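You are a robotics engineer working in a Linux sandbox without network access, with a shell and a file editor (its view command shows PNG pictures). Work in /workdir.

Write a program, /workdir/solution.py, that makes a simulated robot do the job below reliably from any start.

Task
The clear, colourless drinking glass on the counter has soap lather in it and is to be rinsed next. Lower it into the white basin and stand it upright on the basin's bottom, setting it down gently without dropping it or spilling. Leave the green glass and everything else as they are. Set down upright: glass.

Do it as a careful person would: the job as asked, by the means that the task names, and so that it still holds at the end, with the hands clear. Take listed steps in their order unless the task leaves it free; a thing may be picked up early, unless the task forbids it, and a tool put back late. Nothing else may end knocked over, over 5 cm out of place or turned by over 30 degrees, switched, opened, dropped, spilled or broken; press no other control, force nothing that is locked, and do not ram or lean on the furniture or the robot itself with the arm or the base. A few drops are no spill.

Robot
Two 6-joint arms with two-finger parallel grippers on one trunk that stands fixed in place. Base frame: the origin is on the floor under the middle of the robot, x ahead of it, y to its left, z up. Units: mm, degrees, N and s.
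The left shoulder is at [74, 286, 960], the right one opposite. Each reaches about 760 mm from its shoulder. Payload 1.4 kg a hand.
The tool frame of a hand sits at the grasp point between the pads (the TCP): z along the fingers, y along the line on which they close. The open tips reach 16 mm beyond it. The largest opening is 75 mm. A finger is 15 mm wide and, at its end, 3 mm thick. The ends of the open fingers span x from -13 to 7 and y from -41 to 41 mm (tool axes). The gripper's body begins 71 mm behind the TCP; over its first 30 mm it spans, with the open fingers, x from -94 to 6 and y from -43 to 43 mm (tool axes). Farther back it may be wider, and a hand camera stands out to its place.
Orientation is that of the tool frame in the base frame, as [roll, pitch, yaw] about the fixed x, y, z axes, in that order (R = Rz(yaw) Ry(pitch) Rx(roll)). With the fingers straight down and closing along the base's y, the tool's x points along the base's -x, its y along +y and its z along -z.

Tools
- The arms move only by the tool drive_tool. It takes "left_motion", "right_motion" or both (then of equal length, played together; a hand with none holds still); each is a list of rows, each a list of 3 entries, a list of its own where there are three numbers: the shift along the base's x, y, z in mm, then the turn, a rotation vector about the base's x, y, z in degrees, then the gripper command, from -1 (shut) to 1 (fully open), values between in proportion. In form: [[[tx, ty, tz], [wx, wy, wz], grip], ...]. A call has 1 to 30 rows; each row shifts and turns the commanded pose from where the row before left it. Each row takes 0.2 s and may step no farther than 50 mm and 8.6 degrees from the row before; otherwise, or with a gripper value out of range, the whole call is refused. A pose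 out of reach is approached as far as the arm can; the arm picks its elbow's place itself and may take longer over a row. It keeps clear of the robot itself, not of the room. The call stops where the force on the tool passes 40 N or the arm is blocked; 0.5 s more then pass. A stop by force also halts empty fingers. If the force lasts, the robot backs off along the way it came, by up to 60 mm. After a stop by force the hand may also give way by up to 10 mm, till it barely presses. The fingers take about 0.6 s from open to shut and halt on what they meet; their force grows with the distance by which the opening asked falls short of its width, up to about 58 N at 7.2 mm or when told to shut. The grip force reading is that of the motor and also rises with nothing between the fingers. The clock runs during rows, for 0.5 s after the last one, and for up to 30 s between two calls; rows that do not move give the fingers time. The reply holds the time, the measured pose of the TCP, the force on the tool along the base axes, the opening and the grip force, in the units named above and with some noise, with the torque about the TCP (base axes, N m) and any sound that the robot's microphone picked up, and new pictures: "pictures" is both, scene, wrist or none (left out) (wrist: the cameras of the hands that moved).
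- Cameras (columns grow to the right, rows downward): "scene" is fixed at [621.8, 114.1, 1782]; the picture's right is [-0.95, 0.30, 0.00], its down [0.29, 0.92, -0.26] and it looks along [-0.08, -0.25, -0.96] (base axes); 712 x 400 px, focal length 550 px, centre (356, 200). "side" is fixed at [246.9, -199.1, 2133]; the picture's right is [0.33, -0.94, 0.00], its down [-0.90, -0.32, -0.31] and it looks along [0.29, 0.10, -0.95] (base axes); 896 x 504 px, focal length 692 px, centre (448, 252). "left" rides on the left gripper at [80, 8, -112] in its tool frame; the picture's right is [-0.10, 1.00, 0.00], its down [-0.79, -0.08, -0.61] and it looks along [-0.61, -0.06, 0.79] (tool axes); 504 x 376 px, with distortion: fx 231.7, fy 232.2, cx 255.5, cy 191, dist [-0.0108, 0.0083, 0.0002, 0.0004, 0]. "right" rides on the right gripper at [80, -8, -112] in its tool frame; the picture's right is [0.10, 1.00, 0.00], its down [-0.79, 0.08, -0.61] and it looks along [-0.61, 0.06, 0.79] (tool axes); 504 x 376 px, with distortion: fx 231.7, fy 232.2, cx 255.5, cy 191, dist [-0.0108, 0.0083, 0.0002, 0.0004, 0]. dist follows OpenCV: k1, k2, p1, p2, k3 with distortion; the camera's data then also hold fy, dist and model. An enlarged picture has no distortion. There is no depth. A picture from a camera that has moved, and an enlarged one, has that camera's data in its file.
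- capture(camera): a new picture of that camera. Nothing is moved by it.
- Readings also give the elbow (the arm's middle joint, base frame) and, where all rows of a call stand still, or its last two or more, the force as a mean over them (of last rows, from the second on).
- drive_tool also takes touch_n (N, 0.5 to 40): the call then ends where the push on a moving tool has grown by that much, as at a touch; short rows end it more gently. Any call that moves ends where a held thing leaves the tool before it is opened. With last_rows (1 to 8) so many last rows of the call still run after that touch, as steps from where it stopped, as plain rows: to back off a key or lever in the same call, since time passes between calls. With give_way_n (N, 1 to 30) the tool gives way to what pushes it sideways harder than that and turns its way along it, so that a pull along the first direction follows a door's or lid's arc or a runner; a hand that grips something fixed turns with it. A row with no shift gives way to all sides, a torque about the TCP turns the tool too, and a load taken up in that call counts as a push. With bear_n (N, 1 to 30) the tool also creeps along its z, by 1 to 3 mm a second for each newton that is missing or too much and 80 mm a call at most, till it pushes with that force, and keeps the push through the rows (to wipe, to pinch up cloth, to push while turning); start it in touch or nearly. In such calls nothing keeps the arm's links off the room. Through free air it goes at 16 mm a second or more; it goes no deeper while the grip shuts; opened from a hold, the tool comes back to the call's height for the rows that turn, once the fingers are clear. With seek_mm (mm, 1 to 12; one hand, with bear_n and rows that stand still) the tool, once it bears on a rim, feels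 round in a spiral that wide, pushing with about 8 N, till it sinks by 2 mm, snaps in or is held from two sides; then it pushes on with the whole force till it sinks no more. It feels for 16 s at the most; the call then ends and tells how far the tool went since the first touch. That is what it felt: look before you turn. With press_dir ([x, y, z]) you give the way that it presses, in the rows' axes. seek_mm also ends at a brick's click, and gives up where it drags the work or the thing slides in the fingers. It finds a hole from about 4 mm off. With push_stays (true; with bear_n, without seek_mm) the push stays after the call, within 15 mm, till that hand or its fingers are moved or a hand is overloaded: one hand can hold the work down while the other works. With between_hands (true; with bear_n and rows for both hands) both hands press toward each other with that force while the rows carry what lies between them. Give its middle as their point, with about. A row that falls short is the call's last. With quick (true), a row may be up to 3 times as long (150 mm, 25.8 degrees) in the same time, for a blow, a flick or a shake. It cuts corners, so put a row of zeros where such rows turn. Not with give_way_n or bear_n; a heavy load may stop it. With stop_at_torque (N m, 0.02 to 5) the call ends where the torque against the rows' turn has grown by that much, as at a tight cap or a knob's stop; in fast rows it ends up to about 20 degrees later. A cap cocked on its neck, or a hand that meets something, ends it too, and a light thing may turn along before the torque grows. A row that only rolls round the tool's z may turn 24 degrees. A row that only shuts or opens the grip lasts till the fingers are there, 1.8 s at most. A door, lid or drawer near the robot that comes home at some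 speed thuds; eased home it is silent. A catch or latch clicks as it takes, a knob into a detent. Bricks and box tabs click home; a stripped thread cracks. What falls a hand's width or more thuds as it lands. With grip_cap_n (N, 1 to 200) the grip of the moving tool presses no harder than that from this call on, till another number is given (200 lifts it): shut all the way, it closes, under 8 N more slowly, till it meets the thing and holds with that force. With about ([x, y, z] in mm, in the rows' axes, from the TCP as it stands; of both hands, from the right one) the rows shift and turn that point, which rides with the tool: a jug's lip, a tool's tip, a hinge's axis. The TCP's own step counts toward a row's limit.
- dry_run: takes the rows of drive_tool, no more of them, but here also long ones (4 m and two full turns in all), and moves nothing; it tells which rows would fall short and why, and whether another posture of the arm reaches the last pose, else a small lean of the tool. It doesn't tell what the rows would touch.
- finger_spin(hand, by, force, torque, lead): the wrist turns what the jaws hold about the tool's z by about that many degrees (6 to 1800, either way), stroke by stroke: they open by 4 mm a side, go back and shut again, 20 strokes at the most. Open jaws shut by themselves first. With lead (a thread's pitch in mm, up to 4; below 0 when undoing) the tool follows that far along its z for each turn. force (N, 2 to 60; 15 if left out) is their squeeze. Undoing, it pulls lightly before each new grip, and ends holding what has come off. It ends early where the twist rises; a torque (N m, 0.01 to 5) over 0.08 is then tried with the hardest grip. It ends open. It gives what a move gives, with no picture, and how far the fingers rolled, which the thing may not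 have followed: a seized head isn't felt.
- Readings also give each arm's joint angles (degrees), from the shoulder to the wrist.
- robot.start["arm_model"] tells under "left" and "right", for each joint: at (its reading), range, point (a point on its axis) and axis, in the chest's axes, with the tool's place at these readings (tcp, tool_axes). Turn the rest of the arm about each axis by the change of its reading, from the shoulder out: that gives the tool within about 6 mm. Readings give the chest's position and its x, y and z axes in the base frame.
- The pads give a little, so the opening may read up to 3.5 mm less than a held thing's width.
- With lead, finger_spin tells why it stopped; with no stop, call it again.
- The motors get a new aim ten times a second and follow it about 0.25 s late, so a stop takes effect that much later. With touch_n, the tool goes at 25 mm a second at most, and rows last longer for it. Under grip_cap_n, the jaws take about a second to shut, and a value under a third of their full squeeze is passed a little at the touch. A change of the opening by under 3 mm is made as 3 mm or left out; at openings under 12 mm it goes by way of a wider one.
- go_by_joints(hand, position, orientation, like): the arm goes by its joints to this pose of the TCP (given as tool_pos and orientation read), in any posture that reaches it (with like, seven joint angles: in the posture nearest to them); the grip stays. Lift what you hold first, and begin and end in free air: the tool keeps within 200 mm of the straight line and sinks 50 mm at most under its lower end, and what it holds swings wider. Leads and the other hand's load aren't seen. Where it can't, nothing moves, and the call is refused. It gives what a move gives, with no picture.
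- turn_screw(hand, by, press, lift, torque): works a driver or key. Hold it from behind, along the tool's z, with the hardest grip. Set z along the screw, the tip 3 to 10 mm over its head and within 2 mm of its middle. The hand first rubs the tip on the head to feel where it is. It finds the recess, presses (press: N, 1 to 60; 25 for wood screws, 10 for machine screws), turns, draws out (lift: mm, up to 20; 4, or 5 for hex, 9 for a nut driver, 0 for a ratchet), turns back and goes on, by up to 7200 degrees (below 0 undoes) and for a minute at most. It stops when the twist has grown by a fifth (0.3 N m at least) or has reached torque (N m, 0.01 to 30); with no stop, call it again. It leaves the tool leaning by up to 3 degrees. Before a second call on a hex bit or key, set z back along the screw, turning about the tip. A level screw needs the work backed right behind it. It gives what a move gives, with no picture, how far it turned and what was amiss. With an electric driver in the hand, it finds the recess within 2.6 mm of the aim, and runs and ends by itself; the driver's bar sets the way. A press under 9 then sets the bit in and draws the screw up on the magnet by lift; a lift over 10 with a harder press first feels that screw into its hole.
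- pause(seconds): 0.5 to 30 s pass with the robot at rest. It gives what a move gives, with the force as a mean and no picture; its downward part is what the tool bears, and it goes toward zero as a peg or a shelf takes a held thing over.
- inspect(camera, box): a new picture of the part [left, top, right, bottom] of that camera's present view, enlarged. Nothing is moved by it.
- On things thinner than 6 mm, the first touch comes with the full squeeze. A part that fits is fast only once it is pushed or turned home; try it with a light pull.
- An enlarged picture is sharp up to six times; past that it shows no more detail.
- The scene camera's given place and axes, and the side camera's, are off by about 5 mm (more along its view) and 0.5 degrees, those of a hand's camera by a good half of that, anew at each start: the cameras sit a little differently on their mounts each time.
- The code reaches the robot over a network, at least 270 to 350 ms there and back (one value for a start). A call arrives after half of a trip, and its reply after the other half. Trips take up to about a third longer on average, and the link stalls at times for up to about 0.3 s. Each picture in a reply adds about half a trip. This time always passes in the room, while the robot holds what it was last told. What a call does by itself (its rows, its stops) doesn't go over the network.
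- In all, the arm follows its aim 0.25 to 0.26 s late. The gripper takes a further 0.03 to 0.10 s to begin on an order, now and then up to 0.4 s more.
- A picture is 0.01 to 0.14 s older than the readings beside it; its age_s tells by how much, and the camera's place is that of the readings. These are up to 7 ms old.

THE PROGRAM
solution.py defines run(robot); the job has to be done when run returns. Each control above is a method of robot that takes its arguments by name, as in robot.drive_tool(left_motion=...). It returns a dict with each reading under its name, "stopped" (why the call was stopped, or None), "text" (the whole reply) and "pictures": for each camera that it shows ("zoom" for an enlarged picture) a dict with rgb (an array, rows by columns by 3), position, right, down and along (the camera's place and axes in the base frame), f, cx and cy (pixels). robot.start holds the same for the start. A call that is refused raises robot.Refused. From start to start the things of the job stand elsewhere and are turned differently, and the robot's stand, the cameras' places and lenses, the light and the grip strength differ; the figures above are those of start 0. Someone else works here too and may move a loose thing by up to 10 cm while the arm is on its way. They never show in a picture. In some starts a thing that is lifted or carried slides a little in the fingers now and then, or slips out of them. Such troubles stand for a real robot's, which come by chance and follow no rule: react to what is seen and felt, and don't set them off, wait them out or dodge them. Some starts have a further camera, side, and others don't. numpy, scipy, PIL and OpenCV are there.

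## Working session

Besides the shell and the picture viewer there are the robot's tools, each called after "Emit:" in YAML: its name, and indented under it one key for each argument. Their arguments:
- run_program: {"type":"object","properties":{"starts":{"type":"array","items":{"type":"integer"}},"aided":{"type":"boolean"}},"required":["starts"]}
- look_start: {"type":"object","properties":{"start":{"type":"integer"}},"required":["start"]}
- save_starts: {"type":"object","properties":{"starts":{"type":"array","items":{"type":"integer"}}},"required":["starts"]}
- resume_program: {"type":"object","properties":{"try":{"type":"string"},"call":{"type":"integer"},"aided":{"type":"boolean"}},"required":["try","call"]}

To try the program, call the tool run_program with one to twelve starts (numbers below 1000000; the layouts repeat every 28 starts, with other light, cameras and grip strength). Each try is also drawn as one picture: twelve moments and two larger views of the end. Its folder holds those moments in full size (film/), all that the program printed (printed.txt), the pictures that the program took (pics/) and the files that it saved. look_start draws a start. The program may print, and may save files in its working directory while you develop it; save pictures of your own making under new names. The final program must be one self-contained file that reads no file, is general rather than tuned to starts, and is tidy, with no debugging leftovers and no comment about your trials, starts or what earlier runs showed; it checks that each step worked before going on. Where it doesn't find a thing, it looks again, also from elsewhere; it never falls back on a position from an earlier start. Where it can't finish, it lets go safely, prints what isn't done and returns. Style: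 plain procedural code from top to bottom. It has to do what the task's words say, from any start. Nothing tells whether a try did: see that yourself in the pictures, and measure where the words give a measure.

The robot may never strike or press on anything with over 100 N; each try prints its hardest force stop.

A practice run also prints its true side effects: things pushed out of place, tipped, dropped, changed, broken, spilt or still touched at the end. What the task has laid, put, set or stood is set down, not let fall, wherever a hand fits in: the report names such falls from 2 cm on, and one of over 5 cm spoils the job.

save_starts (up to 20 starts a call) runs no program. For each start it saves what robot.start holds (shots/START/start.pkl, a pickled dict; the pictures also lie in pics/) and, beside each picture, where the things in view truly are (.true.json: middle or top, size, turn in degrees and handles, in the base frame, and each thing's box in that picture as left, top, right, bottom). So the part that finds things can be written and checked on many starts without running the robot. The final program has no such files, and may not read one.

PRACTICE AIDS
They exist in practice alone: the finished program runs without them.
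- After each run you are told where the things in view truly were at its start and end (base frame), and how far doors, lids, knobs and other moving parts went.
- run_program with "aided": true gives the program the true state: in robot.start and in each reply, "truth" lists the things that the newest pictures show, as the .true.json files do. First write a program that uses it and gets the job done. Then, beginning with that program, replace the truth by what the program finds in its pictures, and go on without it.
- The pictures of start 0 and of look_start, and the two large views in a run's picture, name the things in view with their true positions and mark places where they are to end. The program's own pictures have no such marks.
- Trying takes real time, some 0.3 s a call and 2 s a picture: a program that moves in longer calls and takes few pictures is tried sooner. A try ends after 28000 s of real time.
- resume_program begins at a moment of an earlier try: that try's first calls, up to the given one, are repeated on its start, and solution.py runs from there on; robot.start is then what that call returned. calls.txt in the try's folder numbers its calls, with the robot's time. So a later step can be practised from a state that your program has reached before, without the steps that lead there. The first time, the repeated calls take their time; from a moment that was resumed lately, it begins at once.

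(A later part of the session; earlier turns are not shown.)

Emit:
run_program:
  starts: [4242,8191,15015,27183,46664,88001,131071,271828,314159,555555,777013,999983]

```text
start 4242: the program ran to its end; ended at 139 s after 59 calls; force stops 0; side effects: none; picture: runs/024_start4242/film.png
truly, at the start (base frame, mm): glass middle [585.0, -367.0, 862.0], turned 91.0 degrees; basin middle [667.0, 103.0, 719.0], turned -90.0 degrees; microfibre cloth middle [534.0, -227.0, 827.0], its own corners [[467.0, -148.0, 821.0], [465.0, -161.0, 823.0], [461.0, -159.0, 827.0], [472.0, -151.0, 831.0]], 27% lying open; notice card middle [477.0, -420.0, 820.0], turned -90.0 degrees; glass middle [686.0, -168.0, 857.0], turned -80.0 degrees
truly, at the end (base frame, mm): glass middle [669.0, 160.0, 719.0], turned 134.0 degrees; basin middle [667.0, 103.0, 719.0], turned -90.0 degrees; notice card middle [477.0, -420.0, 820.0], turned -90.0 degrees; microfibre cloth middle [534.0, -227.0, 827.0], its own corners [[467.0, -148.0, 821.0], [465.0, -161.0, 823.0], [461.0, -159.0, 827.0], [472.0, -151.0, 831.0]], 27% lying open
truly, parts that move: drain stopper turns from 0 (shut) to 90 (open) degrees: 90 at the start, 90 to 90 on the way, 90 at the end; tap lever turns from 0 (shut) to 25 (open) degrees: -0 at the start, -0 to -0 on the way, -0 at the end; temperature lever turns from -45 (shut) to 45 (open) degrees: -3 at the start, -3 to -3 on the way, -3 at the end; socket lid turns from 0 (shut) to 100 (open) degrees: -0 at the start, -0 to -0 on the way, -0 at the end; foam soap pump slides from 0 (shut) to 15 (open) mm: -0 at the start, -0 to -0 on the way, -0 at the end; left cupboard door turns from 0 (shut) to 90 (open) degrees: 0 at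 the start, 0 to 0 on the way, 0 at the end
The clear glass stands upright in the basin.

start 8191: the program ran to its end; ended at 153 s after 66 calls; force stops 0; side effects: none; picture: runs/024_start8191/film.png
truly, at the start (base frame, mm): glass middle [695.0, -380.0, 862.0], turned -160.0 degrees; basin middle [717.0, 103.0, 719.0], turned -90.0 degrees; microfibre cloth middle [584.0, -227.0, 827.0], its own corners [[517.0, -148.0, 821.0], [515.0, -161.0, 823.0], [511.0, -159.0, 827.0], [522.0, -151.0, 831.0]], 27% lying open; notice card middle [527.0, -420.0, 820.0], turned -90.0 degrees; glass middle [736.0, -191.0, 857.0], turned -80.0 degrees
truly, at the end (base frame, mm): glass middle [725.0, 146.0, 719.0], turned -122.0 degrees; basin middle [717.0, 103.0, 719.0], turned -90.0 degrees; notice card middle [527.0, -420.0, 820.0], turned -90.0 degrees; microfibre cloth middle [584.0, -227.0, 827.0], its own corners [[517.0, -148.0, 821.0], [515.0, -161.0, 823.0], [511.0, -159.0, 827.0], [522.0, -151.0, 831.0]], 27% lying open
truly, parts that move: drain stopper turns from 0 (shut) to 90 (open) degrees: 90 at the start, 90 to 90 on the way, 90 at the end; socket lid turns from 0 (shut) to 100 (open) degrees: -0 at the start, -0 to -0 on the way, -0 at the end; foam soap pump slides from 0 (shut) to 15 (open) mm: -0 at the start, -0 to -0 on the way, -0 at the end; tap lever turns from 0 (shut) to 25 (open) degrees: -0 at the start, -0 to -0 on the way, -0 at the end; temperature lever turns from -45 (shut) to 45 (open) degrees: -3 at the start, -3 to -3 on the way, -3 at the end; left cupboard door turns from 0 (shut) to 90 (open) degrees: 0 at the start, 0 to 0 on the way, 0 at the end
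The clear glass stands upright in the basin.

start 15015: the program ran to its end; ended at 147 s after 64 calls; force stops 0; side effects: none; picture: runs/024_start15015/film.png
truly, at the start (base frame, mm): glass middle [702.0, -357.0, 862.0], turned 35.0 degrees; basin middle [667.0, 103.0, 719.0], turned -90.0 degrees; microfibre cloth middle [534.0, -227.0, 827.0], its own corners [[467.0, -148.0, 821.0], [465.0, -161.0, 823.0], [461.0, -159.0, 827.0], [472.0, -151.0, 831.0]], 27% lying open; notice card middle [477.0, -420.0, 820.0], turned -90.0 degrees; glass middle [686.0, -167.0, 857.0], turned -80.0 degrees
truly, at the end (base frame, mm): glass middle [679.0, 153.0, 720.0], turned 79.0 degrees; basin middle [667.0, 103.0, 719.0], turned -90.0 degrees; notice card middle [477.0, -420.0, 820.0], turned -90.0 degrees; microfibre cloth middle [534.0, -227.0, 827.0], its own corners [[467.0, -148.0, 821.0], [465.0, -161.0, 823.0], [461.0, -159.0, 827.0], [472.0, -151.0, 831.0]], 27% lying open
truly, parts that move: drain stopper turns from 0 (shut) to 90 (open) degrees: 90 at the start, 90 to 90 on the way, 90 at the end; tap lever turns from 0 (shut) to 25 (open) degrees: -0 at the start, -0 to -0 on the way, -0 at the end; temperature lever turns from -45 (shut) to 45 (open) degrees: -3 at the start, -3 to -3 on the way, -3 at the end; socket lid turns from 0 (shut) to 100 (open) degrees: -0 at the start, -0 to -0 on the way, -0 at the end; foam soap pump slides from 0 (shut) to 15 (open) mm: -0 at the start, -0 to -0 on the way, -0 at the end; left cupboard door turns from 0 (shut) to 90 (open) degrees: 0 at the start, 0 to 0 on the way, 0 at the end
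The clear glass stands upright in the basin.

start 27183: the program ran to its end; ended at 141 s after 63 calls; force stops 0; side effects: none; picture: runs/024_start27183/film.png
truly, at the start (base frame, mm): glass middle [692.0, -347.0, 862.0], turned -5.0 degrees; basin middle [667.0, 103.0, 719.0], turned -90.0 degrees; microfibre cloth middle [534.0, -227.0, 827.0], its own corners [[467.0, -148.0, 821.0], [465.0, -161.0, 823.0], [461.0, -159.0, 827.0], [472.0, -151.0, 831.0]], 27% lying open; notice card middle [477.0, -420.0, 820.0], turned -90.0 degrees; glass middle [686.0, -167.0, 857.0], turned -80.0 degrees
truly, at the end (base frame, mm): glass middle [683.0, 160.0, 721.0], turned 33.0 degrees; basin middle [667.0, 103.0, 719.0], turned -90.0 degrees; notice card middle [477.0, -420.0, 820.0], turned -90.0 degrees; microfibre cloth middle [534.0, -227.0, 827.0], its own corners [[467.0, -148.0, 821.0], [465.0, -161.0, 823.0], [461.0, -159.0, 827.0], [472.0, -151.0, 831.0]], 27% lying open
truly, parts that move: drain stopper turns from 0 (shut) to 90 (open) degrees: 90 at the start, 90 to 90 on the way, 90 at the end; tap lever turns from 0 (shut) to 25 (open) degrees: -0 at the start, -0 to -0 on the way, -0 at the end; temperature lever turns from -45 (shut) to 45 (open) degrees: -3 at the start, -3 to -3 on the way, -3 at the end; socket lid turns from 0 (shut) to 100 (open) degrees: -0 at the start, -0 to -0 on the way, -0 at the end; foam soap pump slides from 0 (shut) to 15 (open) mm: -0 at the start, -0 to -0 on the way, -0 at the end; left cupboard door turns from 0 (shut) to 90 (open) degrees: 0 at the start, 0 to 0 on the way, 0 at the end
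The clear glass stands upright in the basin.

start 46664: the program ran to its end; ended at 140 s after 62 calls; force stops 0; side effects: none; picture: runs/024_start46664/film.png
truly, at the start (base frame, mm): glass middle [690.0, -360.0, 862.0], turned -87.0 degrees; basin middle [667.0, 103.0, 719.0], turned -90.0 degrees; microfibre cloth middle [534.0, -227.0, 827.0], its own corners [[467.0, -148.0, 821.0], [465.0, -161.0, 823.0], [461.0, -159.0, 827.0], [472.0, -151.0, 831.0]], 27% lying open; notice card middle [477.0, -420.0, 820.0], turned -90.0 degrees; glass middle [686.0, -170.0, 857.0], turned -80.0 degrees
truly, at the end (base frame, mm): glass middle [669.0, 147.0, 719.0], turned -63.0 degrees; basin middle [667.0, 103.0, 719.0], turned -90.0 degrees; notice card middle [477.0, -420.0, 820.0], turned -90.0 degrees; microfibre cloth middle [534.0, -227.0, 827.0], its own corners [[467.0, -148.0, 821.0], [465.0, -161.0, 823.0], [461.0, -159.0, 827.0], [472.0, -151.0, 831.0]], 27% lying open
truly, parts that move: drain stopper turns from 0 (shut) to 90 (open) degrees: 90 at the start, 90 to 90 on the way, 90 at the end; tap lever turns from 0 (shut) to 25 (open) degrees: -0 at the start, -0 to -0 on the way, -0 at the end; temperature lever turns from -45 (shut) to 45 (open) degrees: -3 at the start, -3 to -3 on the way, -3 at the end; socket lid turns from 0 (shut) to 100 (open) degrees: -0 at the start, -0 to -0 on the way, -0 at the end; foam soap pump slides from 0 (shut) to 15 (open) mm: -0 at the start, -0 to -0 on the way, -0 at the end; left cupboard door turns from 0 (shut) to 90 (open) degrees: 0 at the start, 0 to 0 on the way, 0 at the end
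The clear glass stands upright in the basin.

start 88001: the program ran to its end; ended at 152 s after 63 calls; force stops 0; side effects: none; picture: runs/024_start88001/film.png
truly, at the start (base frame, mm): glass middle [664.0, -342.0, 862.0], turned 18.0 degrees; basin middle [667.0, 103.0, 719.0], turned -90.0 degrees; microfibre cloth middle [534.0, -227.0, 827.0], its own corners [[467.0, -148.0, 821.0], [465.0, -161.0, 823.0], [461.0, -159.0, 827.0], [472.0, -151.0, 831.0]], 27% lying open; notice card middle [477.0, -420.0, 820.0], turned -90.0 degrees; glass middle [686.0, -173.0, 857.0], turned -80.0 degrees
truly, at the end (base frame, mm): glass middle [670.0, 146.0, 719.0], turned 35.0 degrees; basin middle [667.0, 103.0, 719.0], turned -90.0 degrees; notice card middle [477.0, -420.0, 820.0], turned -90.0 degrees; microfibre cloth middle [534.0, -227.0, 827.0], its own corners [[467.0, -148.0, 821.0], [465.0, -161.0, 823.0], [461.0, -159.0, 827.0], [472.0, -151.0, 831.0]], 27% lying open
truly, parts that move: drain stopper turns from 0 (shut) to 90 (open) degrees: 90 at the start, 90 to 90 on the way, 90 at the end; tap lever turns from 0 (shut) to 25 (open) degrees: -0 at the start, -0 to -0 on the way, -0 at the end; temperature lever turns from -45 (shut) to 45 (open) degrees: -3 at the start, -3 to -3 on the way, -3 at the end; foam soap pump slides from 0 (shut) to 15 (open) mm: -0 at the start, -0 to -0 on the way, -0 at the end; socket lid turns from 0 (shut) to 100 (open) degrees: -0 at the start, -0 to -0 on the way, -0 at the end; left cupboard door turns from 0 (shut) to 90 (open) degrees: 0 at the start, 0 to 0 on the way, 0 at the end
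The clear glass stands upright in the basin.

start 131071: the program ran to its end; ended at 142 s after 63 calls; force stops 0; side effects: none; picture: runs/024_start131071/film.png
truly, at the start (base frame, mm): glass middle [690.0, -335.0, 862.0], turned 129.0 degrees; basin middle [667.0, 103.0, 719.0], turned -90.0 degrees; microfibre cloth middle [534.0, -227.0, 827.0], its own corners [[467.0, -148.0, 821.0], [465.0, -161.0, 823.0], [461.0, -159.0, 827.0], [472.0, -151.0, 831.0]], 27% lying open; notice card middle [477.0, -420.0, 820.0], turned -90.0 degrees; glass middle [686.0, -175.0, 857.0], turned -80.0 degrees
truly, at the end (base frame, mm): glass middle [676.0, 154.0, 720.0], turned 162.0 degrees; basin middle [667.0, 103.0, 719.0], turned -90.0 degrees; notice card middle [477.0, -420.0, 820.0], turned -90.0 degrees; microfibre cloth middle [534.0, -227.0, 827.0], its own corners [[467.0, -148.0, 821.0], [465.0, -161.0, 823.0], [461.0, -159.0, 827.0], [472.0, -151.0, 831.0]], 27% lying open
truly, parts that move: drain stopper turns from 0 (shut) to 90 (open) degrees: 90 at the start, 90 to 90 on the way, 90 at the end; tap lever turns from 0 (shut) to 25 (open) degrees: -0 at the start, -0 to -0 on the way, -0 at the end; temperature lever turns from -45 (shut) to 45 (open) degrees: -3 at the start, -3 to -3 on the way, -3 at the end; socket lid turns from 0 (shut) to 100 (open) degrees: -0 at the start, -0 to -0 on the way, -0 at the end; foam soap pump slides from 0 (shut) to 15 (open) mm: -0 at the start, -0 to -0 on the way, -0 at the end
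The clear glass stands upright in the basin.

start 271828: the program ran to its end; ended at 146 s after 60 calls; force stops 0; side effects: none; picture: runs/024_start271828/film.png
truly, at the start (base frame, mm): glass middle [593.0, -364.0, 862.0], turned 106.0 degrees; basin middle [667.0, 103.0, 719.0], turned -90.0 degrees; microfibre cloth middle [534.0, -227.0, 827.0], its own corners [[467.0, -148.0, 821.0], [465.0, -161.0, 823.0], [461.0, -159.0, 827.0], [472.0, -151.0, 831.0]], 27% lying open; notice card middle [477.0, -420.0, 820.0], turned -90.0 degrees; glass middle [686.0, -191.0, 857.0], turned -80.0 degrees
truly, at the end (base frame, mm): glass middle [670.0, 158.0, 719.0], turned 145.0 degrees; basin middle [667.0, 103.0, 719.0], turned -90.0 degrees; notice card middle [477.0, -420.0, 820.0], turned -90.0 degrees; microfibre cloth middle [534.0, -227.0, 827.0], its own corners [[467.0, -148.0, 821.0], [465.0, -161.0, 823.0], [461.0, -159.0, 827.0], [472.0, -151.0, 831.0]], 27% lying open
truly, parts that move: drain stopper turns from 0 (shut) to 90 (open) degrees: 90 at the start, 90 to 90 on the way, 90 at the end; tap lever turns from 0 (shut) to 25 (open) degrees: -0 at the start, -0 to -0 on the way, -0 at the end; temperature lever turns from -45 (shut) to 45 (open) degrees: -3 at the start, -3 to -3 on the way, -3 at the end; socket lid turns from 0 (shut) to 100 (open) degrees: -0 at the start, -0 to -0 on the way, -0 at the end; foam soap pump slides from 0 (shut) to 15 (open) mm: -0 at the start, -0 to -0 on the way, -0 at the end; left cupboard door turns from 0 (shut) to 90 (open) degrees: 0 at the start, 0 to 0 on the way, 0 at the end
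The clear glass stands upright in the basin.

start 314159: the program ran to its end; ended at 144 s after 60 calls; force stops 0; side effects: none; picture: runs/024_start314159/film.png
truly, at the start (base frame, mm): glass middle [629.0, -428.0, 862.0], turned -116.0 degrees; basin middle [667.0, 53.0, 719.0], turned -90.0 degrees; microfibre cloth middle [534.0, -277.0, 827.0], its own corners [[467.0, -198.0, 821.0], [465.0, -211.0, 823.0], [461.0, -209.0, 827.0], [472.0, -201.0, 831.0]], 27% lying open; notice card middle [477.0, -470.0, 820.0], turned -90.0 degrees
truly, at the end (base frame, mm): glass middle [670.0, 102.0, 719.0], turned -63.0 degrees; basin middle [667.0, 53.0, 719.0], turned -90.0 degrees; microfibre cloth middle [534.0, -277.0, 827.0], its own corners [[467.0, -198.0, 821.0], [465.0, -211.0, 823.0], [461.0, -209.0, 827.0], [472.0, -201.0, 831.0]], 27% lying open; notice card middle [477.0, -470.0, 820.0], turned -90.0 degrees; glass middle [686.0, -241.0, 857.0], turned -80.0 degrees
truly, parts that move: drain stopper turns from 0 (shut) to 90 (open) degrees: 90 at the start, 90 to 90 on the way, 90 at the end; tap lever turns from 0 (shut) to 25 (open) degrees: -0 at the start, -0 to -0 on the way, -0 at the end; socket lid turns from 0 (shut) to 100 (open) degrees: -0 at the start, -0 to -0 on the way, -0 at the end; foam soap pump slides from 0 (shut) to 15 (open) mm: -0 at the start, -0 to -0 on the way, -0 at the end; temperature lever turns from -45 (shut) to 45 (open) degrees: -3 at the start, -3 to -3 on the way, -3 at the end; left cupboard door turns from 0 (shut) to 90 (open) degrees: 0 at the start, 0 to 0 on the way, 0 at the end
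The clear glass stands upright in the basin.

start 555555: the program ran to its end; ended at 141 s after 62 calls; force stops 0; side effects: none; picture: runs/024_start555555/film.png
truly, at the start (base frame, mm): glass middle [702.0, -357.0, 862.0], turned 35.0 degrees; basin middle [667.0, 103.0, 719.0], turned -90.0 degrees; microfibre cloth middle [534.0, -227.0, 827.0], its own corners [[467.0, -148.0, 821.0], [465.0, -161.0, 823.0], [461.0, -159.0, 827.0], [472.0, -151.0, 831.0]], 27% lying open; notice card middle [477.0, -420.0, 820.0], turned -90.0 degrees; glass middle [686.0, -167.0, 857.0], turned -80.0 degrees
truly, at the end (base frame, mm): glass middle [674.0, 157.0, 720.0], turned 84.0 degrees; basin middle [667.0, 103.0, 719.0], turned -90.0 degrees; notice card middle [477.0, -420.0, 820.0], turned -90.0 degrees; microfibre cloth middle [534.0, -227.0, 827.0], its own corners [[467.0, -148.0, 821.0], [465.0, -161.0, 823.0], [461.0, -159.0, 827.0], [472.0, -151.0, 831.0]], 27% lying open
truly, parts that move: drain stopper turns from 0 (shut) to 90 (open) degrees: 90 at the start, 90 to 90 on the way, 90 at the end; tap lever turns from 0 (shut) to 25 (open) degrees: -0 at the start, -0 to -0 on the way, -0 at the end; temperature lever turns from -45 (shut) to 45 (open) degrees: -3 at the start, -3 to -3 on the way, -3 at the end; socket lid turns from 0 (shut) to 100 (open) degrees: -0 at the start, -0 to -0 on the way, -0 at the end; foam soap pump slides from 0 (shut) to 15 (open) mm: -0 at the start, -0 to -0 on the way, -0 at the end; left cupboard door turns from 0 (shut) to 90 (open) degrees: 0 at the start, 0 to 0 on the way, 0 at the end
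The clear glass stands upright in the basin.

start 777013: the program ran to its end; ended at 146 s after 62 calls; force stops 0; side effects: none; picture: runs/024_start777013/film.png
truly, at the start (base frame, mm): glass middle [659.0, -356.0, 862.0], turned -173.0 degrees; basin middle [667.0, 103.0, 719.0], turned -90.0 degrees; microfibre cloth middle [534.0, -227.0, 827.0], its own corners [[467.0, -148.0, 821.0], [465.0, -161.0, 823.0], [461.0, -159.0, 827.0], [472.0, -151.0, 831.0]], 27% lying open; notice card middle [477.0, -420.0, 820.0], turned -90.0 degrees; glass middle [686.0, -191.0, 857.0], turned -80.0 degrees
truly, at the end (base frame, mm): glass middle [676.0, 158.0, 720.0], turned -127.0 degrees; basin middle [667.0, 103.0, 719.0], turned -90.0 degrees; notice card middle [477.0, -420.0, 820.0], turned -90.0 degrees; microfibre cloth middle [534.0, -227.0, 827.0], its own corners [[467.0, -148.0, 821.0], [465.0, -161.0, 823.0], [461.0, -159.0, 827.0], [472.0, -151.0, 831.0]], 27% lying open
truly, parts that move: drain stopper turns from 0 (shut) to 90 (open) degrees: 90 at the start, 90 to 90 on the way, 90 at the end; tap lever turns from 0 (shut) to 25 (open) degrees: -0 at the start, -0 to -0 on the way, -0 at the end; temperature lever turns from -45 (shut) to 45 (open) degrees: -3 at the start, -3 to -3 on the way, -3 at the end; socket lid turns from 0 (shut) to 100 (open) degrees: -0 at the start, -0 to -0 on the way, -0 at the end; foam soap pump slides from 0 (shut) to 15 (open) mm: -0 at the start, -0 to -0 on the way, -0 at the end
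The clear glass stands upright in the basin.

start 999983: the program ran to its end; ended at 151 s after 65 calls; force stops 0; side effects: none; picture: runs/024_start999983/film.png
truly, at the start (base frame, mm): glass middle [668.0, -396.0, 862.0], turned 62.0 degrees; basin middle [667.0, 103.0, 719.0], turned -90.0 degrees; microfibre cloth middle [534.0, -227.0, 827.0], its own corners [[467.0, -148.0, 821.0], [465.0, -161.0, 823.0], [461.0, -159.0, 827.0], [472.0, -151.0, 831.0]], 27% lying open; notice card middle [477.0, -420.0, 820.0], turned -90.0 degrees; glass middle [686.0, -168.0, 857.0], turned -80.0 degrees
truly, at the end (base frame, mm): glass middle [679.0, 156.0, 720.0], turned 106.0 degrees; basin middle [667.0, 103.0, 719.0], turned -90.0 degrees; notice card middle [477.0, -420.0, 820.0], turned -90.0 degrees; microfibre cloth middle [534.0, -227.0, 827.0], its own corners [[467.0, -148.0, 821.0], [465.0, -161.0, 823.0], [461.0, -159.0, 827.0], [472.0, -151.0, 831.0]], 27% lying open
truly, parts that move: drain stopper turns from 0 (shut) to 90 (open) degrees: 90 at the start, 90 to 90 on the way, 90 at the end; tap lever turns from 0 (shut) to 25 (open) degrees: -0 at the start, -0 to -0 on the way, -0 at the end; temperature lever turns from -45 (shut) to 45 (open) degrees: -3 at the start, -3 to -3 on the way, -3 at the end; socket lid turns from 0 (shut) to 100 (open) degrees: -0 at the start, -0 to -0 on the way, -0 at the end; foam soap pump slides from 0 (shut) to 15 (open) mm: -0 at the start, -0 to -0 on the way, -0 at the end
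The clear glass stands upright in the basin.
```

```bash
cd /workdir && md5sum solution.py && wc -l solution.py && ls runs | tail -15 && ls runs/024_start8191
```

```text
20b07a97377bb5c871a242e5d5c88a8b  solution.py
1007 solution.py
022_start56
022_start61
022_start68
024_start131071
024_start15015
024_start271828
024_start27183
024_start314159
024_start4242
024_start46664
024_start555555
024_start777013
024_start8191
024_start88001
024_start999983
calls.txt
film
film.png
pics
printed.txt
solution.py
```

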